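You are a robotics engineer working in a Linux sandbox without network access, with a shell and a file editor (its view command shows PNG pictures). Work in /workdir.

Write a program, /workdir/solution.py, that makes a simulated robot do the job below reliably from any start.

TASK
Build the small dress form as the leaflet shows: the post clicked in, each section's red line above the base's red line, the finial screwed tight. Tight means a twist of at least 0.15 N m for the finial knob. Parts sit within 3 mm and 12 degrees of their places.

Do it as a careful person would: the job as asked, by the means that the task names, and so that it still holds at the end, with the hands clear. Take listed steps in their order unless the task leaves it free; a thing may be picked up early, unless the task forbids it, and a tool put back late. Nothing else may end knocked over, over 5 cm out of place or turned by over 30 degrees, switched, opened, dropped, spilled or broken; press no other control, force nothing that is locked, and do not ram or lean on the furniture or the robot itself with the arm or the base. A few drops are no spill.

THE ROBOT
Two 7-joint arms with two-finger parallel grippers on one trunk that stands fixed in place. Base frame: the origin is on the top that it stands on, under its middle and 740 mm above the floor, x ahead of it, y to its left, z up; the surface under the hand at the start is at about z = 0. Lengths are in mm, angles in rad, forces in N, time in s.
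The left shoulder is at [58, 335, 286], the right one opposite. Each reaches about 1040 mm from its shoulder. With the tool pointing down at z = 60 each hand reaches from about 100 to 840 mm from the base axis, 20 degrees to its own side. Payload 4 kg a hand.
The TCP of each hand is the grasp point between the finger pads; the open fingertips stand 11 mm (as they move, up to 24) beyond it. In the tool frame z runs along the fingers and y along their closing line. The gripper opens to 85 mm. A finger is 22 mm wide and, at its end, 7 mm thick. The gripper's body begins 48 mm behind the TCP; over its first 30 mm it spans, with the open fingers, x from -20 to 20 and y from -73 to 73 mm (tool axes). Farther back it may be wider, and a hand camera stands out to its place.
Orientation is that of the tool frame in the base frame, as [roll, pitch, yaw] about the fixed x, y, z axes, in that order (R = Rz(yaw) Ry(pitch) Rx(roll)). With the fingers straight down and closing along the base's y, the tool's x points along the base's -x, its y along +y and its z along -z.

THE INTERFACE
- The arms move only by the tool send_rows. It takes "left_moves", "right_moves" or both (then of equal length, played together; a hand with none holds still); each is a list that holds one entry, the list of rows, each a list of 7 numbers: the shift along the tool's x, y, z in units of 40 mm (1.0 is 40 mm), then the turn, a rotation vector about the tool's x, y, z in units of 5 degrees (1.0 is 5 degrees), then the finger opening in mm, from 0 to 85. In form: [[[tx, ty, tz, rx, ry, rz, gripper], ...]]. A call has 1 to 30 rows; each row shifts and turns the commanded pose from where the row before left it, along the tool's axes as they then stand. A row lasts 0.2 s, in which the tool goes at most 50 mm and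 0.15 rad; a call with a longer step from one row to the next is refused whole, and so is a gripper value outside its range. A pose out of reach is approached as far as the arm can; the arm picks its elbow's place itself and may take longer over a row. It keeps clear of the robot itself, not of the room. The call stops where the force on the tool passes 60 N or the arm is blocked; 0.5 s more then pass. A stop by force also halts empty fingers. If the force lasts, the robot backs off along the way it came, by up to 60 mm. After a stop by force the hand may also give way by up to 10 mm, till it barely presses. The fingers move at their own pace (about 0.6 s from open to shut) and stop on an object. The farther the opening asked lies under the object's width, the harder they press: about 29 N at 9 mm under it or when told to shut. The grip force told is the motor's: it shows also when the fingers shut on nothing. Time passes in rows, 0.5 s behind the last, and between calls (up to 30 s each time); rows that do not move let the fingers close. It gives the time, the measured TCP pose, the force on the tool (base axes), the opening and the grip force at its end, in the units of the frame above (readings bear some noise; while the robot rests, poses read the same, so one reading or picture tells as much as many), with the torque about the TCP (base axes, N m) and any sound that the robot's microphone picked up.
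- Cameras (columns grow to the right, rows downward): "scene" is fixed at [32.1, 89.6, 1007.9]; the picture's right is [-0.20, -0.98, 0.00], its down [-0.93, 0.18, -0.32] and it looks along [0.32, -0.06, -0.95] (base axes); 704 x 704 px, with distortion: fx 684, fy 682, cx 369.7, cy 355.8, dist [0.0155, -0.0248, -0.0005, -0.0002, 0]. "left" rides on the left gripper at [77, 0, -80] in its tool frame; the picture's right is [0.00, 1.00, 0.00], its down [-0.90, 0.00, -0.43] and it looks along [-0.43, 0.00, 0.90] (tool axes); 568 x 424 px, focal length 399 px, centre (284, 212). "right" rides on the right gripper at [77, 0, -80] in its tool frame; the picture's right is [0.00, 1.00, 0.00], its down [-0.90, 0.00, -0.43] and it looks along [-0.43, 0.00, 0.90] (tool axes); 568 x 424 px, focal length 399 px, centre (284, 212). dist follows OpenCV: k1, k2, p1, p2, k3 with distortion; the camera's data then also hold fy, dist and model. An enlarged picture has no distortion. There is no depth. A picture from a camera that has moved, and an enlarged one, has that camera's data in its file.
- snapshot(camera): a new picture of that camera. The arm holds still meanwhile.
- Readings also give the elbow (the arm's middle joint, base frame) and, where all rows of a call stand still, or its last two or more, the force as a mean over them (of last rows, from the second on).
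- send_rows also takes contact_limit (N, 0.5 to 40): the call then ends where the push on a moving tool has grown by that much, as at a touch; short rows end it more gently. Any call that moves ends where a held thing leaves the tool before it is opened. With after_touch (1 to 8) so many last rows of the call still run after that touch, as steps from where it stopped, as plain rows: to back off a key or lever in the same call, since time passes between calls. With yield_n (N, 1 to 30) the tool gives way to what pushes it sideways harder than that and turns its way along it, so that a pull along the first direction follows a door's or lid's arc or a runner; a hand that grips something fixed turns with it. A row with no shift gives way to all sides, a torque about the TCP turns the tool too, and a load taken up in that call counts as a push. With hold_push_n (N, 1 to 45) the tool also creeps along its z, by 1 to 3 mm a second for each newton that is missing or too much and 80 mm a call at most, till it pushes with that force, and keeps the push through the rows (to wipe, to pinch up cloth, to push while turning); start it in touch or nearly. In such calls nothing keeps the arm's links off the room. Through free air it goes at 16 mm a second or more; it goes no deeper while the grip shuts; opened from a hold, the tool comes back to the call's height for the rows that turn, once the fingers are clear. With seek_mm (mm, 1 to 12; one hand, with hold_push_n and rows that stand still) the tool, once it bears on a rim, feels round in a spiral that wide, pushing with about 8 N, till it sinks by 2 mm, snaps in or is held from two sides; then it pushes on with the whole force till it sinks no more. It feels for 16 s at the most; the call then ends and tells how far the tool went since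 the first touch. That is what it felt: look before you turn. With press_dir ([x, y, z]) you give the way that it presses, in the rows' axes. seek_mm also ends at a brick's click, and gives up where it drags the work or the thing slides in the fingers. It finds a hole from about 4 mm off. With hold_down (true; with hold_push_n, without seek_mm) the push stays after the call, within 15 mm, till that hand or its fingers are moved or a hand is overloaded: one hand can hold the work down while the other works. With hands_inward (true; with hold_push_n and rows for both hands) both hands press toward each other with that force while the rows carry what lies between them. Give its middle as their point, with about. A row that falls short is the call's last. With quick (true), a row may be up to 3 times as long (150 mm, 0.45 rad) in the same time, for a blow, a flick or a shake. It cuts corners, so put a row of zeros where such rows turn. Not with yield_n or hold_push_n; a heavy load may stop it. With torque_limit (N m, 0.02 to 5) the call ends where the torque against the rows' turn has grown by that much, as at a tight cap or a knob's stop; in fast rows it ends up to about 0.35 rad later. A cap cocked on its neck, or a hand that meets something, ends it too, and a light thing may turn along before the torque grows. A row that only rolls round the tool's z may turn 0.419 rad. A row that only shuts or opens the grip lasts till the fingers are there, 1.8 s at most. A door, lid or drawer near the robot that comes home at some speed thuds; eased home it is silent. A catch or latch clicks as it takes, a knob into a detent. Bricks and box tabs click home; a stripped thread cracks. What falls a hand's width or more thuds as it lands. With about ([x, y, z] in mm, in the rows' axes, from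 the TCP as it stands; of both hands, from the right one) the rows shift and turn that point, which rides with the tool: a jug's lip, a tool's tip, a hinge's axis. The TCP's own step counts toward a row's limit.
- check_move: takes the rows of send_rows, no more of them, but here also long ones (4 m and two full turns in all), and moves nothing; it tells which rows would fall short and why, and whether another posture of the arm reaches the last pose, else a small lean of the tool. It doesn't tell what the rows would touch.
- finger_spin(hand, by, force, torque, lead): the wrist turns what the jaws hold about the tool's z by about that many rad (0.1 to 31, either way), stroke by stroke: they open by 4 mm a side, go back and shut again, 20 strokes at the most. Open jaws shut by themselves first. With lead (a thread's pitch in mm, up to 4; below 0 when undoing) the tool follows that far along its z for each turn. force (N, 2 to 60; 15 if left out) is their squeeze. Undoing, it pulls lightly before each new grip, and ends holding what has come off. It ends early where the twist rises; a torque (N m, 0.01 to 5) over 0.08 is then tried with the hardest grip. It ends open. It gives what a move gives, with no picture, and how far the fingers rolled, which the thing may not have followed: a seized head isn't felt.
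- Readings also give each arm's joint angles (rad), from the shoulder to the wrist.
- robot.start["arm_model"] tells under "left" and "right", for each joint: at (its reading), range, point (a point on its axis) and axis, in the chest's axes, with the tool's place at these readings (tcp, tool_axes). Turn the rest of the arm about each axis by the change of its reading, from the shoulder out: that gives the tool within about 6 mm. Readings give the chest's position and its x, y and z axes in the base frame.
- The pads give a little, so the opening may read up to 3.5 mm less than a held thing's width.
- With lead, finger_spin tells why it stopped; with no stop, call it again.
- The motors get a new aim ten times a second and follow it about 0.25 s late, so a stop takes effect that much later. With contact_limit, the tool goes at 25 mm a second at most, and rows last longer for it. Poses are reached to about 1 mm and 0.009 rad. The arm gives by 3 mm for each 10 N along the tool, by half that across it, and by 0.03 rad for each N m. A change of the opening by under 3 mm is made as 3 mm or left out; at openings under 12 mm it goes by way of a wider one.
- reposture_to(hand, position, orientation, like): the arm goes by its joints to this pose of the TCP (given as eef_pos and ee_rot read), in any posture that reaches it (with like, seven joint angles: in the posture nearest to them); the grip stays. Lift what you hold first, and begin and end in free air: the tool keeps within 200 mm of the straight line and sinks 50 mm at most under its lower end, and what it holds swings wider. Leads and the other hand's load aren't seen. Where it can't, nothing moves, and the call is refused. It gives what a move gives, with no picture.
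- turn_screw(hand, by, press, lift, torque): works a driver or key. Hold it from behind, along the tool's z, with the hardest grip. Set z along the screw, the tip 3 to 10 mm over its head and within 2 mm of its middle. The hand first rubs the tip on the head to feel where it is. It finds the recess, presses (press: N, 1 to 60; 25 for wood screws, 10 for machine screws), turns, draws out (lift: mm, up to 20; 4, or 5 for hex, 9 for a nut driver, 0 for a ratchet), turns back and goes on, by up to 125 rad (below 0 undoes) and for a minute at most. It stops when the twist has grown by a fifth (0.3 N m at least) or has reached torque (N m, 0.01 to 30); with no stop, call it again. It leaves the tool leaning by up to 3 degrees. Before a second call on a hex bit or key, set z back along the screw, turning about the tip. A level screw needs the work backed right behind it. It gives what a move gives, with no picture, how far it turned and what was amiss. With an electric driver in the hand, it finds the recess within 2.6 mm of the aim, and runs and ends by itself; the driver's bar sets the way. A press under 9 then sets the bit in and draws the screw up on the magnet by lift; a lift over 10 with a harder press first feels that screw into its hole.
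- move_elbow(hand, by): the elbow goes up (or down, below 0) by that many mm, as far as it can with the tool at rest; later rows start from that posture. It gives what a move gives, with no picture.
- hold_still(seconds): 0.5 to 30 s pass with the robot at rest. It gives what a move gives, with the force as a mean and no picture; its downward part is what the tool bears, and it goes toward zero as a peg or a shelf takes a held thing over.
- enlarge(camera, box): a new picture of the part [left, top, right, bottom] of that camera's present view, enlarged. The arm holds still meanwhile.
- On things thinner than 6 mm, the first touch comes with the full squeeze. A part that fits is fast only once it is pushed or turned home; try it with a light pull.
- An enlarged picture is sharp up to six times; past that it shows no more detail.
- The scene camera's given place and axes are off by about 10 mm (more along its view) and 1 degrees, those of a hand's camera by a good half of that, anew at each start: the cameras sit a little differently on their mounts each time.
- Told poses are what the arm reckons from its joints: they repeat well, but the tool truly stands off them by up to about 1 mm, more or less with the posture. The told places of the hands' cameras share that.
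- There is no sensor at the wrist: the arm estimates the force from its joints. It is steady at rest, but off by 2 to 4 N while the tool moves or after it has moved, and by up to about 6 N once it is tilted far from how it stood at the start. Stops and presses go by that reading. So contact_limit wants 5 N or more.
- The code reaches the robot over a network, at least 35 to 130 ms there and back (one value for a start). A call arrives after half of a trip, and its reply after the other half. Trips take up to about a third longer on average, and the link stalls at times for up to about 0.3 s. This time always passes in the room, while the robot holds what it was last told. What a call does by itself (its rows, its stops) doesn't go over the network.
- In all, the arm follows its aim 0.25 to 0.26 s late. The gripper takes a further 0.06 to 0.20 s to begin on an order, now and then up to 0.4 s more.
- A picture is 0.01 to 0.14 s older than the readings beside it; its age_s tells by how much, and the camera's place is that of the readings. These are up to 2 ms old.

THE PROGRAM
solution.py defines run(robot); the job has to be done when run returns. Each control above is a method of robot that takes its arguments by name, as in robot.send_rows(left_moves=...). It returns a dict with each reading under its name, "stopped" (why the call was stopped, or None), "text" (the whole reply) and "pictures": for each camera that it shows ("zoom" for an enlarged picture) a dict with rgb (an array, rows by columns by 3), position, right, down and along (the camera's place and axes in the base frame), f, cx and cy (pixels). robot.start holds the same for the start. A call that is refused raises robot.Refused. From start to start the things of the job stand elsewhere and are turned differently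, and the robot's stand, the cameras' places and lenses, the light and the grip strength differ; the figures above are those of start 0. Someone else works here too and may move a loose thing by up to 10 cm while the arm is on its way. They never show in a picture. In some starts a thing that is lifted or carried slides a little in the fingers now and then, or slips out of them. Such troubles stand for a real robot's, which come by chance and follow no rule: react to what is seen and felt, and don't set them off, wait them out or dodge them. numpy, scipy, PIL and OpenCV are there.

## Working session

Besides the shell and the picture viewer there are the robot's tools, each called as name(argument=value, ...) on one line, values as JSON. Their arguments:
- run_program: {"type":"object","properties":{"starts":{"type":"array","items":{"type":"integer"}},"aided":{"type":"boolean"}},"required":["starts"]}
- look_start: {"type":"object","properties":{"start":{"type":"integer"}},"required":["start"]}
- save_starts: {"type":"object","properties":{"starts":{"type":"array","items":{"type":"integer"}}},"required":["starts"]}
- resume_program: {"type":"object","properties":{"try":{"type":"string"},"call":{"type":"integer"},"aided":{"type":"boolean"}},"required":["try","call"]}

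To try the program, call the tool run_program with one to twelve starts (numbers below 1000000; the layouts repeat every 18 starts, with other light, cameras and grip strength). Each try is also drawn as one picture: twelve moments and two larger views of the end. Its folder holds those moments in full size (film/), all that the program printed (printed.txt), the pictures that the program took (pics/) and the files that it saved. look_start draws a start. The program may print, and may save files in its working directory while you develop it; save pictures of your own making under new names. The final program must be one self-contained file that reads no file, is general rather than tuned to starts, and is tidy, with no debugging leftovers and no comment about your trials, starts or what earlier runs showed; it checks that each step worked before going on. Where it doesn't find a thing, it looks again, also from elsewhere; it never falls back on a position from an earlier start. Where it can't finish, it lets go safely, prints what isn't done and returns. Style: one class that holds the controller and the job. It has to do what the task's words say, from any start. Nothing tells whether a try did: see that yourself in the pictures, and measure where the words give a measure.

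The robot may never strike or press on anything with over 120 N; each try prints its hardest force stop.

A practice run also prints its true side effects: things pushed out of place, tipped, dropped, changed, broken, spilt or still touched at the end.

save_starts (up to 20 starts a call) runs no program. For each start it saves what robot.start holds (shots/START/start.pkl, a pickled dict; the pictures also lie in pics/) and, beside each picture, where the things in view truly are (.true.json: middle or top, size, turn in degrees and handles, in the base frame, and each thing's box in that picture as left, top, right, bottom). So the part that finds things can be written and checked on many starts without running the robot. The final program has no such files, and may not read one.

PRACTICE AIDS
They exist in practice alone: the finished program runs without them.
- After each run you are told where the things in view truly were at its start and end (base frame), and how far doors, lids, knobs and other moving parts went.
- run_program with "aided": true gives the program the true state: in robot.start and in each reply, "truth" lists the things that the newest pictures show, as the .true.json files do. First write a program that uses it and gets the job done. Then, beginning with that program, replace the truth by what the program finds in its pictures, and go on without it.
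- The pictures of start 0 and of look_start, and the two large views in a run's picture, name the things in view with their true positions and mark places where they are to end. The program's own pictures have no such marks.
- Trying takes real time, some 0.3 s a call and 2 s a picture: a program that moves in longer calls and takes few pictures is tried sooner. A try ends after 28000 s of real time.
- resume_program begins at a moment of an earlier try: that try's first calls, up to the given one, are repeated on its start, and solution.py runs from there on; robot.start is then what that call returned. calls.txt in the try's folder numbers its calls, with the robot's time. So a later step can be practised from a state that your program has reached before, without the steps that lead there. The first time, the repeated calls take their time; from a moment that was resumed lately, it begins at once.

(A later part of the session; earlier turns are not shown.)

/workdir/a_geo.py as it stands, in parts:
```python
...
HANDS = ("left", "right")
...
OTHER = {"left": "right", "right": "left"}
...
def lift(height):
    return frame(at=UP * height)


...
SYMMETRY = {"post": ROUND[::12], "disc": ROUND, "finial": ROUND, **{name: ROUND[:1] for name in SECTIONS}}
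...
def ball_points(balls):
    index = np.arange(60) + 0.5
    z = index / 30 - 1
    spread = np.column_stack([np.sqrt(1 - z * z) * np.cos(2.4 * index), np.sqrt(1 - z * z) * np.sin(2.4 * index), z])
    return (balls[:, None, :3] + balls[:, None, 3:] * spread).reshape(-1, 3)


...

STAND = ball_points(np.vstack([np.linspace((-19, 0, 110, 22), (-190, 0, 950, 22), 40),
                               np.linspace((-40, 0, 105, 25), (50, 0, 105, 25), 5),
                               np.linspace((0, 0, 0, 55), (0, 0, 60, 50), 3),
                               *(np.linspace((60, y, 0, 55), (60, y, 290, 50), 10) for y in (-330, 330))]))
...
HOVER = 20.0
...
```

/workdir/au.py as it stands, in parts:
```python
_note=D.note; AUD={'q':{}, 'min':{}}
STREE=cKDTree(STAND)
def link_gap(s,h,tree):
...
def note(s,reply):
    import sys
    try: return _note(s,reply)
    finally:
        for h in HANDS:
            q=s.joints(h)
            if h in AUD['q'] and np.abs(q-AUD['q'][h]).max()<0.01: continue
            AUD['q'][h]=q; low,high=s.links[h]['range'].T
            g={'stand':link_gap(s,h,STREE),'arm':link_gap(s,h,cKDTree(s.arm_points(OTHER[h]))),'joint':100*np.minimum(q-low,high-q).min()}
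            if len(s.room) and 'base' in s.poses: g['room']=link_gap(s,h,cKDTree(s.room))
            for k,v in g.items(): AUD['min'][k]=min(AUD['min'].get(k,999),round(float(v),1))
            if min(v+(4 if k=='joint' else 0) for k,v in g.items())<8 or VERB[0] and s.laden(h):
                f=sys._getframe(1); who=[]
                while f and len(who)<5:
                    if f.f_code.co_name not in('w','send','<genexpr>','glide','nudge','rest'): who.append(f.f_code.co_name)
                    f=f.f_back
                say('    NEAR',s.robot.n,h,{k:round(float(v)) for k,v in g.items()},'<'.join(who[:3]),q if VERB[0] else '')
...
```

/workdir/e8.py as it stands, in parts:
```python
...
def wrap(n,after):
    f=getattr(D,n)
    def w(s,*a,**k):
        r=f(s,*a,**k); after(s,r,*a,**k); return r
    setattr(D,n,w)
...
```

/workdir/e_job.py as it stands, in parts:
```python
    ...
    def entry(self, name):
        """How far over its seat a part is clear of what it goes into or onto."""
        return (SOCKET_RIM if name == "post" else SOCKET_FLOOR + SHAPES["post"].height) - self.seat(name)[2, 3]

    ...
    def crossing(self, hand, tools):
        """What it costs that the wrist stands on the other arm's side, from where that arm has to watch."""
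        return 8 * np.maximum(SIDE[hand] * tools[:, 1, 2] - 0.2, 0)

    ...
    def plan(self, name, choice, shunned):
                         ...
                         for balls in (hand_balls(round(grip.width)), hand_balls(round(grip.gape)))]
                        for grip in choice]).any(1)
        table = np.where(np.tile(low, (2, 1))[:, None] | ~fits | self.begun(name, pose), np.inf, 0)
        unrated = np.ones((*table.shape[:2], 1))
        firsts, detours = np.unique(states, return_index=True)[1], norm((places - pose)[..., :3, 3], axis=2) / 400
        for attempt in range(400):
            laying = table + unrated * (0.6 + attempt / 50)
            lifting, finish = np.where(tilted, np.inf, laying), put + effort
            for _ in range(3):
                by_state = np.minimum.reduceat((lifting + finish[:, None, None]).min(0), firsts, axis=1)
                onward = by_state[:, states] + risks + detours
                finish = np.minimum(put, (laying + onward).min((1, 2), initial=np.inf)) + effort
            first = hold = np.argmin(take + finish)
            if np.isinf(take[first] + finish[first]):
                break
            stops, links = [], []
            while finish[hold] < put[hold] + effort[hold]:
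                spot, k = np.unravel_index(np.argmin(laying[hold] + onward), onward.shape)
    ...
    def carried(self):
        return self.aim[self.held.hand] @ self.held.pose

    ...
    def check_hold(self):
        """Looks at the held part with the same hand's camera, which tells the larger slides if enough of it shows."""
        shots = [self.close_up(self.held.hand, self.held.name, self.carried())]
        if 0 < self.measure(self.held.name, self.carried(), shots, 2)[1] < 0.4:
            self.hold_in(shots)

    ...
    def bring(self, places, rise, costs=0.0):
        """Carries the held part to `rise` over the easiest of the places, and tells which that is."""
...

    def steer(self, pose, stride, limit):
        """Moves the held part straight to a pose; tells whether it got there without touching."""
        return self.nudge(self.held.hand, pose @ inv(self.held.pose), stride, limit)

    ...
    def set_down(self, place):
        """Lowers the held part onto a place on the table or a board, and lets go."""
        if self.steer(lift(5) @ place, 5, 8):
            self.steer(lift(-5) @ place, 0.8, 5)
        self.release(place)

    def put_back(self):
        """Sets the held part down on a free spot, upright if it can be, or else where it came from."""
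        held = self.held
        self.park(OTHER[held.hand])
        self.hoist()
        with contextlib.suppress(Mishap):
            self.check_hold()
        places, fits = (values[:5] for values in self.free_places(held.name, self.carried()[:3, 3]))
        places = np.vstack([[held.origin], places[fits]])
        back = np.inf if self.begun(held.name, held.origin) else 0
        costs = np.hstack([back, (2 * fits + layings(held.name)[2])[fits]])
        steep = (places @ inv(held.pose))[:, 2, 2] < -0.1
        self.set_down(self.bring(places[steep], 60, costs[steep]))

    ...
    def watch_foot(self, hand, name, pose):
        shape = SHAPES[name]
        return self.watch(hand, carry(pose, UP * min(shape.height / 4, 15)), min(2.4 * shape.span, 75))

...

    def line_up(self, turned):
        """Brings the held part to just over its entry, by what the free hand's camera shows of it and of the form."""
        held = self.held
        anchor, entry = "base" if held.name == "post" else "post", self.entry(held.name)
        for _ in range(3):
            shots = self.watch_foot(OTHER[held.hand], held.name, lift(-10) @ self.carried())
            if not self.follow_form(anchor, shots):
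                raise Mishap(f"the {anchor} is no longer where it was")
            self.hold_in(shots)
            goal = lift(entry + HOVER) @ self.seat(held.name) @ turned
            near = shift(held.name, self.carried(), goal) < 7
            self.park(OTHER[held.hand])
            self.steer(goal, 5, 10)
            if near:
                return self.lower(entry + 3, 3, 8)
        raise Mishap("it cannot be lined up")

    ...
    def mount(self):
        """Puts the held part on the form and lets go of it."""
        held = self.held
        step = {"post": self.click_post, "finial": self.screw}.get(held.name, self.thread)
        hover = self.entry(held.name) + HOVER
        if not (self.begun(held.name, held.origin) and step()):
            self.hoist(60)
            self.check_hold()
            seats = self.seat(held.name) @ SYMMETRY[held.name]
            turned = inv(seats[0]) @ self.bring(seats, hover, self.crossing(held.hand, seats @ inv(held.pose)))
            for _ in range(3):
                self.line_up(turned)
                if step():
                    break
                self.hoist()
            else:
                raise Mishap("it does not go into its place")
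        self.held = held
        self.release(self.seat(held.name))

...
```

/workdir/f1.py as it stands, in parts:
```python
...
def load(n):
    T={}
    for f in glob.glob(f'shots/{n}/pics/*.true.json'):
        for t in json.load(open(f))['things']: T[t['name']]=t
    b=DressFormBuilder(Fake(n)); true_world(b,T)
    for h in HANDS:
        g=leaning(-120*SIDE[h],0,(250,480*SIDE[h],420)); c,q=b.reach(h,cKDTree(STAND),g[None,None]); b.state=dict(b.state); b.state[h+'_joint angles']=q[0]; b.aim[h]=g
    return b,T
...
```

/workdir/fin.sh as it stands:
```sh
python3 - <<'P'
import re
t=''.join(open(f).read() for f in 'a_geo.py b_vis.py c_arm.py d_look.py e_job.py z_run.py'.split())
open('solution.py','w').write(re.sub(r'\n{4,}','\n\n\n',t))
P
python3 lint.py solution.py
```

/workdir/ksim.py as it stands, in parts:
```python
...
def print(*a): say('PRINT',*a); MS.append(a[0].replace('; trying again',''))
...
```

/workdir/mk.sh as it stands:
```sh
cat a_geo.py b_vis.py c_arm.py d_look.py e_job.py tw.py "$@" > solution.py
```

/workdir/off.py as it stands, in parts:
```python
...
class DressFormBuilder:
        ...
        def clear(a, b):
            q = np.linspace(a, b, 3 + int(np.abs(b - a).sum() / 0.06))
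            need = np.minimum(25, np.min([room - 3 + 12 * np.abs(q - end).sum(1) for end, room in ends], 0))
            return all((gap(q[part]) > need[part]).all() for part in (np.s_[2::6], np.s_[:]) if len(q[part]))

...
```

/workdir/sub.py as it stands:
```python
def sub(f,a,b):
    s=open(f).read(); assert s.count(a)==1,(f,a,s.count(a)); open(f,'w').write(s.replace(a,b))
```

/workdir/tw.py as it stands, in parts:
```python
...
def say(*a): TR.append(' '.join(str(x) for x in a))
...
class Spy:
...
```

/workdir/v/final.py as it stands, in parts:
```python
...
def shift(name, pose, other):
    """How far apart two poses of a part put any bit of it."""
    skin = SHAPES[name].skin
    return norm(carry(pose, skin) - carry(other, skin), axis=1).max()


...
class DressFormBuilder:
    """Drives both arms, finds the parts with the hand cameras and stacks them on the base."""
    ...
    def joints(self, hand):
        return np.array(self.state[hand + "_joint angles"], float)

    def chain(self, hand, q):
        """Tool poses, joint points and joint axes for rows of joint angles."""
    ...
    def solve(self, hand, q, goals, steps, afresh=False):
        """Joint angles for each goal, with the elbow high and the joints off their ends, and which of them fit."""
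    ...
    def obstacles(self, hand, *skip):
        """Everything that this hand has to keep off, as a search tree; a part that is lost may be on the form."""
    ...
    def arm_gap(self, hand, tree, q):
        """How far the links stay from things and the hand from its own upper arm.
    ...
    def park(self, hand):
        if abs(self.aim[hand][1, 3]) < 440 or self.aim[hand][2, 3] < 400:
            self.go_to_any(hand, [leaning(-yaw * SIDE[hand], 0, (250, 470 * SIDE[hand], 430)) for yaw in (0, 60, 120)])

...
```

```bash
cd /workdir; grep " ! " runs/054_start87/trace.txt | cut -c1-420; grep NEAR runs/054_start87/trace.txt | awk -F"'stand': " '{split($2,a,","); if (a[1]<12) print}' | cut -c1-170;  grep NEAR runs/054_start87/trace.txt | grep "'room': [0-9]}" | cut -c1-170; grep "hold_in post\|PRINT\|plan" runs/054_start87/trace.txt | cut -c1-170
```

```text
     ! 148 327.8 send_rows ['right hand out of reach, approached as far as the arm can: row 3 (row 3: joint 6, 7 at its end (1 is at the shoulder); short by 3.0 mm and 0.0 rad)']
     ! 150 330.6 send_rows ['stopped in row 7 (right hand): contact']
     ! 151 348.6 send_rows ['right hand out of reach, approached as far as the arm can: row 3 (row 3: joint 6, 7 at its end (1 is at the shoulder); short by 0.0 mm and 0.0 rad)', 'the right tool went since the first touch: [0.2, -0.9, -7.0]']
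     ! 165 384.9 send_rows ['right hand out of reach, approached as far as the arm can: row 1 (row 1: joint 6, 7 at its end (1 is at the shoulder); short by 3.0 mm and 0.0 rad)']
     ! 167 387.9 send_rows ['stopped in row 8 (right hand): contact']
     ! 168 405.1 send_rows ['right hand out of reach, approached as far as the arm can: row 3 (row 3: joint 6, 7 at its end (1 is at the shoulder); short by 0.0 mm and 0.0 rad)', 'the right tool went since the first touch: [2.1, 1.5, -0.5]']
     ! 212 523.9 send_rows ["right hand out of reach, approached as far as the arm can: row 2 (row 2: the arm would meet the robot's body; short by 3.0 mm and 0.0 rad)"]
     ! 216 547.6 send_rows ["right hand out of reach, approached as far as the arm can: row 1, 2, 3 (row 1: the arm would meet the robot's body; short by 0.0 mm and 0.0 rad)", 'the right forearm leant on something, up to 23 N']
     ! 217 548.4 send_rows ['the right forearm leant on something, up to 18 N']
     ! 218 549.2 send_rows ['the right forearm leant on something, up to 18 N']
     ! 220 552.0 send_rows ['the right forearm leant on something, up to 21 N']
     ! 236 578.8 send_rows ['stopped in row 7 (right hand): contact']
     ! 238 581.5 send_rows ['stopped in row 7 (right hand): contact']
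     ! 323 777.9 send_rows ['heard: snap']
    NEAR 209 right {'stand': 5, 'arm': 248, 'joint': -1, 'room': 344} steer<line_up<mount [ 1.94  0.78  0.51  2.38 -1.66 -0.71 -3.06]
    NEAR 210 right {'stand': -1, 'arm': 248, 'joint': -1, 'room': 344} steer<lower<line_up [ 1.96  0.79  0.53  2.38 -1.66 -0.69 -3.06]
    NEAR 211 right {'stand': 3, 'arm': 248, 'joint': 1, 'room': 346} steer<lower<line_up [ 1.96  0.78  0.53  2.38 -1.67 -0.69 -3.05]
    NEAR 212 right {'stand': 1, 'arm': 248, 'joint': -1, 'room': 345} steer<lower<line_up [ 1.96  0.79  0.53  2.38 -1.66 -0.69 -3.06]
    NEAR 214 right {'stand': 3, 'arm': 248, 'joint': 1, 'room': 346} steer<lower<click_post [ 1.96  0.78  0.53  2.38 -1.66 -0.69 -3.05]
    NEAR 216 right {'stand': -8, 'arm': 248, 'joint': -1, 'room': 343} press<seek<click_post [ 1.98  0.8   0.57  2.38 -1.66 -0.66 -3.06]
    NEAR 220 right {'stand': 1, 'arm': 244, 'joint': 13, 'room': 330} swing<swing<swing [ 1.92  0.8   0.59  2.38 -1.4  -0.64 -2.93]
    NEAR 323 right {'stand': 112, 'arm': 475, 'joint': 54, 'room': 8} press<click_post<mount [ 0.41  0.97 -0.23  1.33 -0.18  1.5  -0.5 ]
  plan right y90 L-45 [ 0.  9. 89.] w 13.6 32 None
    fit 5 hold_in post 2 0.68 [ 0.2  -6.7  -0.58 12.19  0.29  0.73] [351.8 -40.9 169.1] tilt 12.2 yaw 92.1
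    fit 9 hold_in post 2 0.65 [-0.24 -0.09 -0.24 -0.15 -0.08  0.19] [342.4 -42.1 169.8] tilt 0.2 yaw 91.5
    fit 13 hold_in post 2 0.64 [-1.58  1.01 -0.64  0.56 -0.86 -0.17] [343.7 -41.6 169.4] tilt 1.1 yaw 93.1
    fit 17 hold_in post 2 0.64 [-0.21  0.36  1.75  0.36 -0.81  3.28] [348.2 -40.1 168.1] tilt 1.0 yaw 99.8
    fit 21 hold_in post 2 0.66 [ 0.77 -2.44  0.04  1.83  0.7  -0.68] [345.4 -40.9 170. ] tilt 2.0 yaw 90.7
    fit 25 hold_in post 2 0.69 [ 1.09 -1.    0.55  1.21  1.02 -0.08] [343.6 -40.7 170.5] tilt 1.6 yaw 91.2
PRINT post: it does not go into its place; trying again
  plan right y90 L-35 [ 0.  7. 91.] w 13.6 32 None
    fit 38 hold_in post 2 0.65 [ 0.38 -2.35  0.22  6.38  0.04 -1.1 ] [338.7 -42.2 170.1] tilt 6.4 yaw -89.8
    fit 42 hold_in post 2 0.69 [-0.26 -0.5  -0.42  0.66 -0.05  0.57] [342.  -41.5 169.6] tilt 0.7 yaw -88.1
PRINT Stopped (enough). Not in place: hip, waist, bust, shoulder, disc, finial.
```

```bash
cd /workdir; cat sub.py; python3 - <<'E'
from sub import sub
sub('a_geo.py','np.linspace((-19, 0, 110, 22), (-190, 0, 950, 22), 40)','np.linspace((-19, 0, 110, 40), (-190, 0, 950, 40), 40)')
sub('a_geo.py','STAND = ball_points(','# The camera mast with a wide margin, its foot, and the arms\' columns.\nSTAND = ball_points(')
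sub('e_job.py','''    def steer(self, pose, stride, limit):
''','''    def in_reach(self, place, rise):
        """Whether the arm, in the posture it has, can lower the held part from `rise` onto a place and stay clear.

        With a joint at its end, the arm would swing its elbow of its own accord.
        """
        hand = self.held.hand
        (low, high), tree, q = self.links[hand]["range"].T, self.obstacles(hand), self.joints(hand)[None]
        for height in np.linspace(rise, 2, 5):
            q, fits = self.solve(hand, q, (lift(height) @ place @ inv(self.held.pose))[None], 8)
            if not fits[0] or np.minimum(q - low, high - q).min() < 0.015 or self.arm_gap(hand, tree, q)[0] < -5:
                return False
        return True

    def steer(self, pose, stride, limit):
''')
sub('e_job.py','''    def line_up(self, turned):
''','''    def hover(self):
        """Carries the held part to over the form, turned in the way that suits the arm best."""
        held = self.held
        seats = self.seat(held.name) @ SYMMETRY[held.name]
        seat = self.bring(seats, self.entry(held.name) + HOVER, self.crossing(held.hand, seats @ inv(held.pose)))
        held.turned = inv(seats[0]) @ seat

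    def line_up(self):
''')
sub('e_job.py','''        for _ in range(3):
            shots = self.watch_foot(OTHER[held.hand]''','''        for _ in range(5):
            shots = self.watch_foot(OTHER[held.hand]''')
sub('e_job.py','''            goal = lift(entry + HOVER) @ self.seat(held.name) @ turned
            near = shift(held.name, self.carried(), goal) < 7
            self.park(OTHER[held.hand])
            self.steer(goal, 5, 10)
            if near:
                return''','''            seat, rise = self.seat(held.name) @ held.turned, entry + HOVER
            near = shift(held.name, self.carried(), lift(rise) @ seat) < 7
            self.park(OTHER[held.hand])
            if self.in_reach(seat, rise):
                self.steer(lift(rise) @ seat, 5, 10)
            if not self.in_reach(seat, rise):
                self.hover()
            elif near:
                return''')
sub('e_job.py','''        hover = self.entry(held.name) + HOVER
''','')
sub('e_job.py','''            seats = self.seat(held.name) @ SYMMETRY[held.name]
            turned = inv(seats[0]) @ self.bring(seats, hover, self.crossing(held.hand, seats @ inv(held.pose)))
            for _ in range(3):
                self.line_up(turned)
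''','''            self.hover()
            for _ in range(3):
                self.line_up()
''')
sub('e_job.py','''        self.check_hold()
        self.set_down(place)
''','''        self.check_hold()
        if not self.in_reach(place, 60):
            place = self.bring(place @ SYMMETRY[name], 60)
        self.set_down(place)
''')
sub('au.py','STREE=cKDTree(STAND)','''STREE=cKDTree(ball_points(np.vstack([np.linspace((-19,0,110,22),(-190,0,950,22),60),np.linspace((-40,0,105,25),(50,0,105,25),5),np.linspace((0,0,0,55),(0,0,60,50),3)])))
wrap('in_reach',lambda s,r,*a: r or say('    NOREACH',s.robot.n,s.joints(s.held.hand)))
BASE=[None]''')
sub('au.py','''    finally:
        for h in HANDS:''','''    finally:
        c=s.robot.T.get('dress form base',{}).get('centre')
        if c and (BASE[0] is None or norm(np.subtract(c,BASE[0]))>1.5): say('    BASE',s.robot.n,c); BASE[0]=c
        for h in HANDS:''')
E
sh fin.sh; sh mk.sh e8.py au.py; python3 -c "import solution"
```

```text
def sub(f,a,b):
    s=open(f).read(); assert s.count(a)==1,(f,a,s.count(a)); open(f,'w').write(s.replace(a,b))
unused method __init__
unused run
1714 lines; widths Counter({110: 137, 100: 105, 120: 10})
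```

run_program(starts=[87,82,59,57,61,62,67,81], aided=true)

```text
start 87: the program ran to its end; ended at 1536 s after 619 calls; force stops 0; side effects: none; picture: runs/055_start87/film.png
truly, at the start (base frame, mm): dress form base middle [342.0, -41.0, 14.0], turned -89.0 degrees; hip section middle [175.0, 272.0, 29.0], turned 133.0 degrees; waist section middle [400.0, 167.0, 32.0], turned 79.0 degrees; bust section middle [168.0, 161.0, 26.0], turned -17.0 degrees; shoulder section middle [374.0, 314.0, 33.0], turned 140.0 degrees; neck disc middle [206.0, -159.0, 14.0], turned 171.0 degrees; form post middle [320.0, -301.0, 27.0], turned -5.0 degrees; finial knob middle [200.0, -361.0, 22.0], turned -37.0 degrees; torso parts board middle [301.0, 222.0, 5.0], turned -90.0 degrees; dress form leaflet middle [558.0, -51.0, 133.0], turned -93.0 degrees; blue sample shorts middle [300.0, 493.0, 31.0], its own corners (two of the hem, then the upper outer ends) [[258.0, 453.0, 1.0], [385.0, 481.0, 2.0], [350.0, 530.0, 2.0], [214.0, 540.0, 1.0]], the middle of its top edge [303.0, 601.0, 4.0], 23% lying open; post parts board middle [275.0, -296.0, 14.0], turned -95.0 degrees
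truly, at the end (base frame, mm): dress form base middle [342.0, -41.0, 14.0], turned -89.0 degrees; hip section middle [344.0, -41.0, 77.0], turned -91.0 degrees; waist section middle [342.0, -42.0, 122.0], turned -90.0 degrees; bust section middle [339.0, -42.0, 165.0], turned -92.0 degrees; shoulder section middle [342.0, -42.0, 210.0], turned -91.0 degrees; neck disc middle [343.0, -41.0, 239.0], turned 105.0 degrees; finial knob middle [342.0, -41.0, 261.0], turned -88.0 degrees; blue sample shorts middle [300.0, 493.0, 31.0], its own corners (two of the hem, then the upper outer ends) [[258.0, 453.0, 1.0], [385.0, 481.0, 2.0], [350.0, 530.0, 2.0], [214.0, 540.0, 1.0]], the middle of its top edge [303.0, 601.0, 4.0], 23% lying open

start 82: the program ran to its end; ended at 1999 s after 844 calls; force stops 0; side effects: none; picture: runs/055_start82/film.png
truly, at the start (base frame, mm): dress form base middle [405.0, -90.0, 14.0], turned -94.0 degrees; hip section middle [237.0, 234.0, 32.0], turned 40.0 degrees; waist section middle [404.0, 172.0, 32.0], turned 5.0 degrees; bust section middle [252.0, 144.0, 30.0], turned -171.0 degrees; shoulder section middle [441.0, 278.0, 33.0], turned -178.0 degrees; form post middle [385.0, -371.0, 27.0], turned -3.0 degrees; finial knob middle [565.0, -430.0, 14.0], turned -13.0 degrees; torso parts board middle [346.0, 191.0, 5.0], turned -84.0 degrees; dress form leaflet middle [607.0, -60.0, 133.0], turned -89.0 degrees; blue sample shorts middle [350.0, 443.0, 31.0], its own corners (two of the hem, then the upper outer ends) [[308.0, 403.0, 1.0], [435.0, 431.0, 2.0], [400.0, 480.0, 2.0], [264.0, 490.0, 1.0]], the middle of its top edge [353.0, 551.0, 4.0], 23% lying open; post parts board middle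 [340.0, -368.0, 14.0], turned -93.0 degrees
truly, at the end (base frame, mm): dress form base middle [405.0, -90.0, 14.0], turned -94.0 degrees; hip section middle [406.0, -90.0, 77.0], turned -95.0 degrees; waist section middle [405.0, -90.0, 122.0], turned -96.0 degrees; bust section middle [403.0, -90.0, 165.0], turned -97.0 degrees; shoulder section middle [405.0, -90.0, 210.0], turned -99.0 degrees; neck disc middle [405.0, -91.0, 239.0], turned -16.0 degrees; form post middle [405.0, -90.0, 132.0], turned 84.0 degrees; finial knob middle [405.0, -90.0, 261.0], turned 28.0 degrees; blue sample shorts middle [350.0, 443.0, 31.0], its own corners (two of the hem, then the upper outer ends) [[308.0, 403.0, 1.0], [435.0, 431.0, 2.0], [400.0, 480.0, 2.0], [264.0, 490.0, 1.0]], the middle of its top edge [353.0, 551.0, 4.0], 23% lying open; post parts board middle [340.0, -368.0, 14.0], turned -94.0 degrees

start 59: the program ran to its end; ended at 1851 s after 768 calls; force stops 0; side effects: none; picture: runs/055_start59/film.png
truly, at the start (base frame, mm): dress form base middle [198.0, -42.0, 14.0], turned -164.0 degrees; hip section middle [228.0, 337.0, 32.0], turned 61.0 degrees; waist section middle [289.0, 147.0, 32.0], turned -50.0 degrees; bust section middle [182.0, 150.0, 30.0], turned 75.0 degrees; shoulder section middle [376.0, 286.0, 31.0], turned -153.0 degrees; neck disc middle [170.0, -382.0, 11.0], turned 93.0 degrees; form post middle [328.0, -333.0, 27.0], turned -6.0 degrees; finial knob middle [198.0, -320.0, 22.0], turned 26.0 degrees; dress form leaflet middle [518.0, -34.0, 133.0], turned -90.0 degrees; torso parts board middle [252.0, 210.0, 5.0], turned -90.0 degrees; post parts board middle [283.0, -329.0, 14.0],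 turned -96.0 degrees
truly, at the end (base frame, mm): dress form base middle [198.0, -42.0, 14.0], turned -164.0 degrees; hip section middle [198.0, -43.0, 77.0], turned -165.0 degrees; waist section middle [198.0, -43.0, 122.0], turned -166.0 degrees; bust section middle [197.0, -40.0, 165.0], turned -163.0 degrees; shoulder section middle [198.0, -42.0, 210.0], turned -165.0 degrees; neck disc middle [197.0, -43.0, 239.0], turned 129.0 degrees; finial knob middle [198.0, -42.0, 261.0], turned -94.0 degrees; blue sample shorts middle [250.0, 493.0, 31.0], its own corners (two of the hem, then the upper outer ends) [[208.0, 453.0, 1.0], [335.0, 481.0, 2.0], [300.0, 530.0, 2.0], [164.0, 540.0, 1.0]], the middle of its top edge [253.0, 601.0, 4.0], 23% lying open; post parts board middle [283.0, -329.0, 14.0], turned -96.0 degrees

start 57: the program ran to its end; ended at 1842 s after 754 calls; force stops 0; side effects: none; picture: runs/055_start57/film.png
truly, at the start (base frame, mm): dress form base middle [221.0, -95.0, 14.0], turned 166.0 degrees; hip section middle [214.0, 280.0, 32.0], turned -2.0 degrees; waist section middle [316.0, 118.0, 32.0], turned -99.0 degrees; bust section middle [201.0, 90.0, 30.0], turned -25.0 degrees; shoulder section middle [351.0, 247.0, 33.0], turned 17.0 degrees; neck disc middle [211.0, -306.0, 14.0], turned 145.0 degrees; form post middle [275.0, -344.0, 27.0], turned 1.0 degrees; finial knob middle [171.0, -444.0, 22.0], turned 145.0 degrees; dress form leaflet middle [484.0, -108.0, 133.0], turned -88.0 degrees; torso parts board middle [252.0, 160.0, 5.0], turned -90.0 degrees; post parts board middle [230.0, -345.0, 14.0], turned -89.0 degrees
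truly, at the end (base frame, mm): dress form base middle [221.0, -95.0, 14.0], turned 166.0 degrees; hip section middle [220.0, -96.0, 77.0], turned 166.0 degrees; waist section middle [221.0, -95.0, 122.0], turned 162.0 degrees; bust section middle [222.0, -93.0, 165.0], turned 166.0 degrees; shoulder section middle [221.0, -95.0, 210.0], turned 165.0 degrees; neck disc middle [221.0, -95.0, 239.0], turned 79.0 degrees; finial knob middle [221.0, -95.0, 261.0], turned 66.0 degrees; blue sample shorts middle [250.0, 443.0, 31.0], its own corners (two of the hem, then the upper outer ends) [[208.0, 403.0, 1.0], [335.0, 431.0, 2.0], [300.0, 480.0, 2.0], [164.0, 490.0, 1.0]], the middle of its top edge [253.0, 551.0, 4.0], 23% lying open; post parts board middle [230.0, -345.0, 14.0], turned -89.0 degrees

start 61: the program ran to its end; ended at 1482 s after 629 calls; force stops 0; side effects: none; picture: runs/055_start61/film.png
truly, at the start (base frame, mm): dress form base middle [319.0, 8.0, 14.0], turned -97.0 degrees; hip section middle [333.0, 249.0, 32.0], turned 84.0 degrees; waist section middle [426.0, 203.0, 29.0], turned 98.0 degrees; bust section middle [166.0, 201.0, 26.0], turned -19.0 degrees; shoulder section middle [340.0, 358.0, 33.0], turned 97.0 degrees; neck disc middle [299.0, -209.0, 14.0], turned -74.0 degrees; form post middle [347.0, -240.0, 27.0], turned 0.0 degrees; finial knob middle [149.0, -182.0, 13.0], turned 113.0 degrees; torso parts board middle [302.0, 260.0, 5.0], turned -90.0 degrees; dress form leaflet middle [562.0, 10.0, 133.0], turned -90.0 degrees; blue sample shorts middle [299.0, 543.0, 31.0], its own corners (two of the hem, then the upper outer ends) [[258.0, 503.0, 1.0], [385.0, 531.0, 2.0], [349.0,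 580.0, 2.0], [214.0, 590.0, 1.0]], the middle of its top edge [303.0, 651.0, 4.0], 23% lying open; post parts board middle [302.0, -240.0, 14.0], turned -90.0 degrees
truly, at the end (base frame, mm): dress form base middle [319.0, 8.0, 14.0], turned -97.0 degrees; hip section middle [320.0, 8.0, 77.0], turned -97.0 degrees; waist section middle [318.0, 8.0, 122.0], turned -98.0 degrees; bust section middle [316.0, 8.0, 165.0], turned -99.0 degrees; shoulder section middle [318.0, 8.0, 210.0], turned -99.0 degrees; neck disc middle [318.0, 9.0, 239.0], turned -81.0 degrees; form post middle [319.0, 8.0, 132.0], turned 81.0 degrees; finial knob middle [319.0, 8.0, 261.0], turned -172.0 degrees; blue sample shorts middle [299.0, 543.0, 31.0], its own corners (two of the hem, then the upper outer ends) [[258.0, 503.0, 1.0], [385.0, 531.0, 2.0], [349.0, 580.0, 2.0], [214.0, 590.0, 1.0]], the middle of its top edge [303.0, 651.0, 4.0], 23% lying open

start 62: the program ran to its end; ended at 1512 s after 623 calls; force stops 0; side effects: none; picture: runs/055_start62/film.png
truly, at the start (base frame, mm): dress form base middle [215.0, 55.0, 14.0], turned 165.0 degrees; hip section middle [187.0, 439.0, 32.0], turned -38.0 degrees; waist section middle [332.0, 260.0, 32.0], turned 20.0 degrees; bust section middle [200.0, 261.0, 30.0], turned -29.0 degrees; shoulder section middle [410.0, 388.0, 24.0], turned 141.0 degrees; neck disc middle [218.0, -160.0, 14.0], turned -104.0 degrees; form post middle [297.0, -190.0, 27.0], turned 0.0 degrees; finial knob middle [158.0, -173.0, 22.0], turned -118.0 degrees; dress form leaflet middle [514.0, 76.0, 133.0], turned -89.0 degrees; blue sample shorts middle [250.0, 593.0, 31.0], its own corners (two of the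 hem, then the upper outer ends) [[208.0, 553.0, 1.0], [335.0, 581.0, 2.0], [300.0, 630.0, 2.0], [164.0, 640.0, 1.0]], the middle of its top edge [253.0, 701.0, 4.0], 23% lying open; torso parts board middle [256.0, 329.0, 5.0], turned -94.0 degrees; post parts board middle [252.0, -190.0, 14.0], turned -90.0 degrees
truly, at the end (base frame, mm): dress form base middle [215.0, 55.0, 14.0], turned 166.0 degrees; hip section middle [215.0, 54.0, 77.0], turned 165.0 degrees; waist section middle [215.0, 55.0, 122.0], turned 164.0 degrees; bust section middle [215.0, 57.0, 165.0], turned 163.0 degrees; shoulder section middle [215.0, 55.0, 210.0], turned 163.0 degrees; neck disc middle [215.0, 55.0, 239.0], turned -85.0 degrees; finial knob middle [215.0, 55.0, 261.0], turned 29.0 degrees; blue sample shorts middle [250.0, 593.0, 31.0], its own corners (two of the hem, then the upper outer ends) [[208.0, 553.0, 1.0], [335.0, 581.0, 2.0], [300.0, 630.0, 2.0], [164.0, 640.0, 1.0]], the middle of its top edge [253.0, 701.0, 4.0], 23% lying open; torso parts board middle [256.0, 329.0, 5.0], turned -94.0 degrees

start 67: the program ran to its end; ended at 1585 s after 701 calls; force stops 0; side effects: none; picture: runs/055_start67/film.png
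truly, at the start (base frame, mm): dress form base middle [255.0, 12.0, 14.0], turned -104.0 degrees; hip section middle [256.0, 220.0, 32.0], turned 70.0 degrees; waist section middle [351.0, 213.0, 32.0], turned 172.0 degrees; bust section middle [124.0, 204.0, 27.0], turned 66.0 degrees; shoulder section middle [338.0, 383.0, 33.0], turned -143.0 degrees; neck disc middle [163.0, -277.0, 14.0], turned -153.0 degrees; form post middle [293.0, -249.0, 27.0], turned -3.0 degrees; finial knob middle [342.0, -205.0, 22.0], turned -68.0 degrees; dress form leaflet middle [504.0, -69.0, 133.0], turned -89.0 degrees; post parts board middle [248.0, -246.0, 14.0], turned -93.0 degrees; torso parts board middle [252.0, 260.0, 5.0], turned -90.0 degrees; blue sample shorts middle [249.0, 543.0, 31.0], its own corners (two of the hem, then the upper outer ends) [[208.0, 503.0, 1.0], [335.0, 531.0, 2.0], [299.0, 580.0, 2.0], [164.0, 590.0, 1.0]], the middle of its top edge [253.0, 651.0, 4.0], 23% lying open
truly, at the end (base frame, mm): dress form base middle [255.0, 12.0, 14.0], turned -104.0 degrees; hip section middle [256.0, 11.0, 77.0], turned -105.0 degrees; waist section middle [255.0, 11.0, 122.0], turned -105.0 degrees; bust section middle [252.0, 12.0, 165.0], turned -105.0 degrees; shoulder section middle [254.0, 12.0, 210.0], turned -107.0 degrees; neck disc middle [255.0, 11.0, 239.0], turned -150.0 degrees; finial knob middle [255.0, 12.0, 261.0], turned -50.0 degrees; blue sample shorts middle [249.0, 543.0, 31.0], its own corners (two of the hem, then the upper outer ends) [[208.0, 503.0, 1.0], [335.0, 531.0, 2.0], [299.0, 580.0, 2.0], [164.0, 590.0, 1.0]], the middle of its top edge [253.0, 651.0, 4.0], 23% lying open

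start 81: the program ran to its end; ended at 1683 s after 690 calls; force stops 0; side effects: none; picture: runs/055_start81/film.png
truly, at the start (base frame, mm): dress form base middle [317.0, -36.0, 14.0], turned 66.0 degrees; hip section middle [298.0, 323.0, 32.0], turned 49.0 degrees; waist section middle [455.0, 166.0, 32.0], turned -75.0 degrees; bust section middle [259.0, 199.0, 29.0], turned 172.0 degrees; shoulder section middle [516.0, 298.0, 29.0], turned 83.0 degrees; neck disc middle [284.0, -214.0, 14.0], turned -64.0 degrees; form post middle [425.0, -297.0, 27.0], turned 1.0 degrees; finial knob middle [349.0, -391.0, 22.0], turned 94.0 degrees; torso parts board middle [379.0, 218.0, 5.0], turned -94.0 degrees; dress form leaflet middle [612.0, -40.0, 133.0], turned -90.0 degrees; post parts board middle [380.0, -298.0, 14.0], turned -89.0 degrees; blue sample shorts middle [349.0, 493.0, 31.0], its own corners (two of the hem, then the upper outer ends) [[308.0, 453.0, 1.0], [435.0, 481.0, 2.0], [399.0, 530.0, 2.0], [264.0, 540.0, 1.0]], the middle of its top edge [353.0, 601.0, 4.0], 23% lying open
truly, at the end (base frame, mm): dress form base middle [317.0, -36.0, 14.0], turned 66.0 degrees; hip section middle [316.0, -36.0, 77.0], turned 65.0 degrees; waist section middle [317.0, -36.0, 122.0], turned 64.0 degrees; bust section middle [319.0, -38.0, 165.0], turned 64.0 degrees; shoulder section middle [318.0, -36.0, 210.0], turned 64.0 degrees; neck disc middle [317.0, -37.0, 239.0], turned -124.0 degrees; form post middle [317.0, -36.0, 132.0], turned -116.0 degrees; finial knob middle [317.0, -36.0, 261.0], turned 80.0 degrees; blue sample shorts middle [349.0, 493.0, 31.0], its own corners (two of the hem, then the upper outer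 ends) [[308.0, 453.0, 1.0], [435.0, 481.0, 2.0], [399.0, 530.0, 2.0], [264.0, 540.0, 1.0]], the middle of its top edge [353.0, 601.0, 4.0], 23% lying open
```

```bash
cd /workdir; for d in runs/055_start*; do echo "== $d $(tail -1 $d/trace.txt | cut -c1-130)"; grep "PRINT\|thud\|heard: pop\|out of reach\|passed its limit\|Error\|crack\|leant\|hardest\|blocked\|refused\|NOREACH\|NEAR" $d/trace.txt | grep -v "is built" | cut -c1-175 | head -14; grep BASE $d/trace.txt | tail -n +2; done
```

```text
== runs/055_start57 END audit {'stand': 28.1, 'arm': 7.3, 'joint': -0.2, 'room': 7.4} END calls 754 t 1841.8 cpu 285 ['post', 'hip', 'waist', 'bust', 
    NEAR 414 right {'stand': 54, 'arm': 7, 'joint': 75, 'room': 297} stereo<approach<take 
    NEAR 685 left {'stand': 333, 'arm': 336, 'joint': 44, 'room': 7} withdraw<release<rel 
    NEAR 728 right {'stand': 234, 'arm': 328, 'joint': 0, 'room': 151} swing<travel<watch 
== runs/055_start59 END audit {'stand': 57.6, 'arm': 8.2, 'joint': 9.1, 'room': 15.1} END calls 768 t 1851.3 cpu 311 ['post', 'hip', 'waist', 'bust', 
PRINT finial: it is no longer where it was; trying again
     ! refused reposture_to it found no way there; nothing moved
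== runs/055_start61 END audit {'stand': 25.1, 'arm': 50.7, 'joint': -0.6, 'room': 22.5} END calls 629 t 1481.9 cpu 211 ['post', 'hip', 'waist', 'bust'
    NEAR 616 left {'stand': 344, 'arm': 336, 'joint': -1, 'room': 253} spin<screw<mount 
== runs/055_start62 END audit {'stand': 19.1, 'arm': 20.4, 'joint': 9.1, 'room': 23.8} END calls 623 t 1511.5 cpu 225 ['post', 'hip', 'waist', 'bust',
     ! 403 866.9 reposture_to ['the right upper arm leant on something, up to 16 N']
     ! 457 981.4 reposture_to ['the right upper arm leant on something, up to 10 N']
     ! 459 984.0 reposture_to ['the right upper arm leant on something, up to 61 N', 'hardest press of base, trunk or arm so far: 53 N', 'stopped (right hand): the arm was blo
     ! 460 986.1 reposture_to ['the right upper arm leant on something, up to 7 N', 'hardest press of base, trunk or arm so far: 53 N']
     ! 461 988.7 reposture_to ['hardest press of base, trunk or arm so far: 53 N']
     ! 462 991.2 reposture_to ['hardest press of base, trunk or arm so far: 53 N']
     ! 463 992.3 send_rows ['hardest press of base, trunk or arm so far: 53 N']
     ! 464 994.1 send_rows ['hardest press of base, trunk or arm so far: 53 N']
     ! 465 997.7 send_rows ['hardest press of base, trunk or arm so far: 53 N']
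     ! 466 999.6 send_rows ['hardest press of base, trunk or arm so far: 53 N', 'stopped in row 5 (left hand): contact']
     ! 467 1000.7 send_rows ['hardest press of base, trunk or arm so far: 53 N']
     ! 468 1002.6 send_rows ['hardest press of base, trunk or arm so far: 53 N']
     ! 469 1004.6 reposture_to ['hardest press of base, trunk or arm so far: 53 N']
     ! 470 1008.9 reposture_to ['hardest press of base, trunk or arm so far: 53 N']
== runs/055_start67 END audit {'stand': 36.6, 'arm': -4.6, 'joint': -0.7, 'room': 20.7} END calls 701 t 1584.5 cpu 227 ['post', 'hip', 'waist', 'bust'
    NEAR 343 right {'stand': 112, 'arm': 5, 'joint': 74, 'room': 392} swing<travel<take 
    NEAR 346 right {'stand': 103, 'arm': -5, 'joint': 77, 'room': 393} stereo<approach<take 
    NEAR 348 right {'stand': 113, 'arm': 6, 'joint': 76, 'room': 393} approach<take<advance 
    NEAR 349 right {'stand': 118, 'arm': 7, 'joint': 79, 'room': 362} approach<take<advance 
    NEAR 353 right {'stand': 120, 'arm': 7, 'joint': 81, 'room': 340} approach<take<advance 
    NEAR 356 right {'stand': 123, 'arm': 5, 'joint': 73, 'room': 377} hoist<advance<install 
PRINT disc: it slipped out of the fingers; trying again
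     ! 533 1054.6 send_rows ['heard: thud']
    NEAR 688 left {'stand': 278, 'arm': 267, 'joint': -1, 'room': 170} spin<screw<mount 
== runs/055_start81 END audit {'stand': 69.3, 'arm': 69.2, 'joint': 9.6, 'room': 14.3} END calls 690 t 1683.1 cpu 275 ['post', 'hip', 'waist', 'bust',
     ! 250 520.1 send_rows ['heard: thud', 'stopped in row 4 (left hand): the held thing left the tool; the commanded pose is now the measured one']
PRINT waist: it slipped out of the fingers; trying again
== runs/055_start82 END audit {'stand': 30.7, 'arm': 10.2, 'joint': -0.7, 'room': 11.7} END calls 844 t 1998.8 cpu 334 ['post', 'hip', 'waist', 'bust'
PRINT waist: it slipped out of the fingers; trying again
PRINT shoulder: it slipped out of the fingers; trying again
PRINT finial: it slipped out of the fingers; trying again
    NEAR 827 right {'stand': 128, 'arm': 119, 'joint': -1, 'room': 232} spin<screw<mount 
== runs/055_start87 END audit {'stand': 50.7, 'arm': 68.3, 'joint': -0.9, 'room': 18.3} END calls 619 t 1535.8 cpu 219 ['post', 'hip', 'waist', 'bust'
PRINT bust: it is no longer where it was; trying again
    NEAR 605 left {'stand': 332, 'arm': 316, 'joint': -1, 'room': 239} spin<screw<mount 
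    NEAR 606 left {'stand': 335, 'arm': 318, 'joint': -1, 'room': 235} spin<screw<mount 
```

```bash
cd /workdir; grep -n "leant" runs/055_start62/trace.txt | cut -c1-60; awk '/^\[3[6-9][0-9] |^\[4[0-6][0-9] /{print} /leant|way |plan/{if(p)print} /^\[3[6-9][0-9] /{p=1} /^\[4[7-9][0-9] /{p=0}' runs/055_start62/trace.txt | cut -c1-150 | head -40; sed -n 399,406p runs/055_start62/calls.txt | tr '\n' ';'; sed -n 453,463p runs/055_start62/calls.txt | tr '\n' ';'
cat > p1.py <<'E'
def run(robot):
    r = Spy(robot); r.start = {**pickle.load(open('/workdir/shots/8/start.pkl', 'rb')), **robot.start}
    b = DressFormBuilder(r)
    for h in HANDS:
        q = b.joints(h)[None]; tools, pts, axes = b.chain(h, q)
        print(h, 'q', q[0].tolist(), 'tcp', b.state[h + '_eef_pos'], 'elbow', b.state[h + '_elbow'], 'wrist', pts[0, 5].round())
E
sh mk.sh p1.py
```

```text
161:     ! 403 866.9 reposture_to ['the right upper arm lean
189:     ! 457 981.4 reposture_to ['the right upper arm lean
192:     ! 459 984.0 reposture_to ['the right upper arm lean
193:     ! 460 986.1 reposture_to ['the right upper arm lean
[368 t796] bring . 88.19999999999999 [0.]
    way left 7 3 5 5.4
[396 t843] line_up
     ! 403 866.9 reposture_to ['the right upper arm leant on something, up to 16 N']
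[406 t873] thread
[413 t892] locate shoulder
[421 t912] install disc
  plan left y0 L0 [ 0.  0. 26.] w 32.0 50 None
[423 t919] take left disc . . 40.200000000000045
[439 t946] bring . 40.200000000000045 .
[452 t967] line_up
     ! 457 981.4 reposture_to ['the right upper arm leant on something, up to 10 N']
     ! 459 984.0 reposture_to ['the right upper arm leant on something, up to 61 N', 'hardest press of base, trunk or arm so far: 53 N', 'stopped (rig
     ! 460 986.1 reposture_to ['the right upper arm leant on something, up to 7 N', 'hardest press of base, trunk or arm so far: 53 N']
[464 t994] thread
[468 t1003] locate disc
399 852.0 s reposture_to;400 856.1 s reposture_to;401 859.6 s reposture_to;402 859.7 s enlarge;403 866.9 s reposture_to;404 869.5 s reposture_to;405 870.8 s send_rows;406 872.7 s send_rows;453 970.9 s reposture_to;454 971.0 s enlarge;455 974.1 s reposture_to;456 977.9 s reposture_to;457 981.4 s reposture_to;458 981.5 s enlarge;459 984.0 s reposture_to;460 986.1 s reposture_to;461 988.7 s reposture_to;462 991.2 s reposture_to;463 992.3 s send_rows;
```

resume_program(try="055_start62", call=459)

```text
start 62: the program ran to its end; ended at 984 s after 0 calls; force stops 0; side effects: form neck is still touched; picture: runs/056_start62/film.png
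truly, at the start (base frame, mm): dress form base middle [215.0, 55.0, 14.0], turned 165.0 degrees; hip section middle [187.0, 439.0, 32.0], turned -38.0 degrees; waist section middle [332.0, 260.0, 32.0], turned 20.0 degrees; bust section middle [200.0, 261.0, 30.0], turned -29.0 degrees; shoulder section middle [410.0, 388.0, 24.0], turned 141.0 degrees; neck disc middle [218.0, -160.0, 14.0], turned -104.0 degrees; form post middle [297.0, -190.0, 27.0], turned 0.0 degrees; finial knob middle [158.0, -173.0, 22.0], turned -118.0 degrees; dress form leaflet middle [514.0, 76.0, 133.0], turned -89.0 degrees; blue sample shorts middle [250.0, 593.0, 31.0], its own corners (two of the hem, then the upper outer ends) [[208.0, 553.0, 1.0], [335.0, 581.0, 2.0], [300.0, 630.0, 2.0], [164.0, 640.0, 1.0]], the middle of its top edge [253.0, 701.0, 4.0], 23% lying open; torso parts board middle [256.0, 329.0, 5.0], turned -94.0 degrees; post parts board middle [252.0, -190.0, 14.0], turned -90.0 degrees
truly, at the end (base frame, mm): dress form base middle [215.0, 55.0, 14.0], turned 166.0 degrees; hip section middle [215.0, 54.0, 77.0], turned 167.0 degrees; waist section middle [215.0, 55.0, 122.0], turned 165.0 degrees; bust section middle [215.0, 57.0, 165.0], turned 165.0 degrees; shoulder section middle [215.0, 56.0, 210.0], turned 165.0 degrees; neck disc middle [216.0, 54.0, 282.0], turned -83.0 degrees; form post middle [215.0, 55.0, 132.0], turned -15.0 degrees; finial knob middle [160.0, -174.0, 22.0], turned -48.0 degrees; dress form leaflet middle [514.0, 76.0, 133.0], turned -89.0 degrees; post parts board middle [252.0, -190.0, 14.0], turned -90.0 degrees; torso parts board middle [256.0, 329.0, 5.0], turned -94.0 degrees
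left q [1.566, 0.028, 0.532, 1.857, -0.014, 1.257, -0.511] tcp [215.7, 55.0, 300.4] elbow [66.0, 314.9, 705.9] wrist [215.  55. 610.]
right q [0.707, -1.192, -0.935, 2.051, -0.058, 1.04, 0.428] tcp [-31.0, -89.5, 414.4] elbow [-232.9, -591.0, 436.1] wrist [-234. -292.  532.]
```

View /workdir/runs/056_start62/film.png

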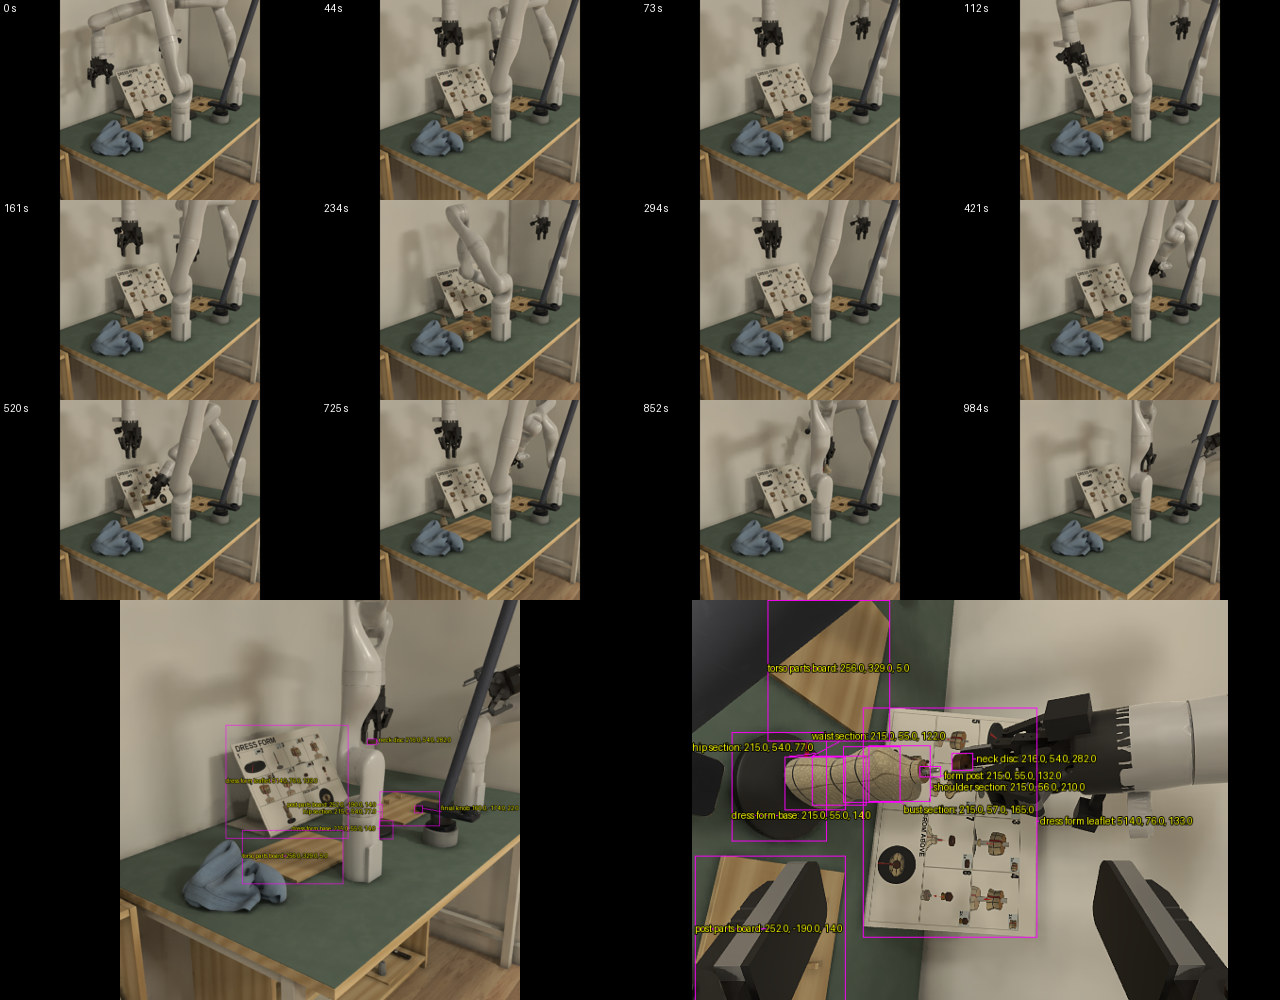

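```bash
cd /workdir; python3 - <<'E'
import pickle,glob,numpy as np
for f in sorted(glob.glob('shots/*/start.pkl'),key=lambda f:int(f.split('/')[1]))[:20]:
    s=pickle.load(open(f,'rb')); print(f.split('/')[1],np.round(s['pictures']['scene']['position']),np.round(s['right_elbow']),np.round(s['right_eef_pos']),end=' | ')
E
python3 - <<'E'
import cv2,numpy as np
a=cv2.imread('/workdir/runs/050_start82/film/11_2077s.png'); print(a.shape)
b=cv2.imread('/workdir/runs/050_start82/film/03_195s.png')
cv2.imwrite('/workdir/v/mast.png',np.hstack([a,b]))
E
```

```text
0 [  32.   90. 1008.] [ 145. -288.  696.] [369. -73. 349.] | 1 [  40.  160. 1014.] [ 213. -327.  678.] [ 443. -124.  304.] | 2 [-636. 1777.  852.] [ 261. -396.  650.] [ 503. -205.  282.] | 3 [-97. -11. 779.] [ 246. -429.  650.] [ 487. -239.  273.] | 4 [  59.  -60. 1026.] [ 213. -337.  678.] [ 441. -132.  296.] | 5 [ -15. -101. 1057.] [ 238. -431.  654.] [ 487. -244.  297.] | 6 [ 73. 815. 340.] [ 222. -306.  674.] [449. -99. 298.] | 7 [ 45. 778. 527.] [ 224. -306.  673.] [ 449. -100.  290.] | 8 [-197.  248. 1329.] [ 176. -223.  676.] [376. -10. 252.] | 9 [  0. 491. 830.] [ 218. -336.  676.] [ 440. -131.  281.] | 10 [ 74. 723. 374.] [ 169. -418.  683.] [ 407. -214.  347.] | 11 [-442. 1392.  572.] [ 242. -430.  652.] [ 487. -242.  286.] | 12 [-99.  -8. 786.] [ 203. -354.  681.] [ 432. -158.  282.] | 13 [-72. -54. 998.] [ 161. -258.  688.] [374. -38. 308.] | 14 [-313. 1366.  564.] [ 228. -436.  657.] [ 482. -251.  330.] | 15 [  53.   59. 1010.] [ 256. -401.  652.] [ 500. -213.  278.] | 16 [   9.  -18. 1008.] [ 236. -437.  653.] [ 485. -246.  324.] | 17 [-15. 412. 894.] [ 169. -367.  691.] [ 421. -184.  335.] | (400, 640, 3)
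```

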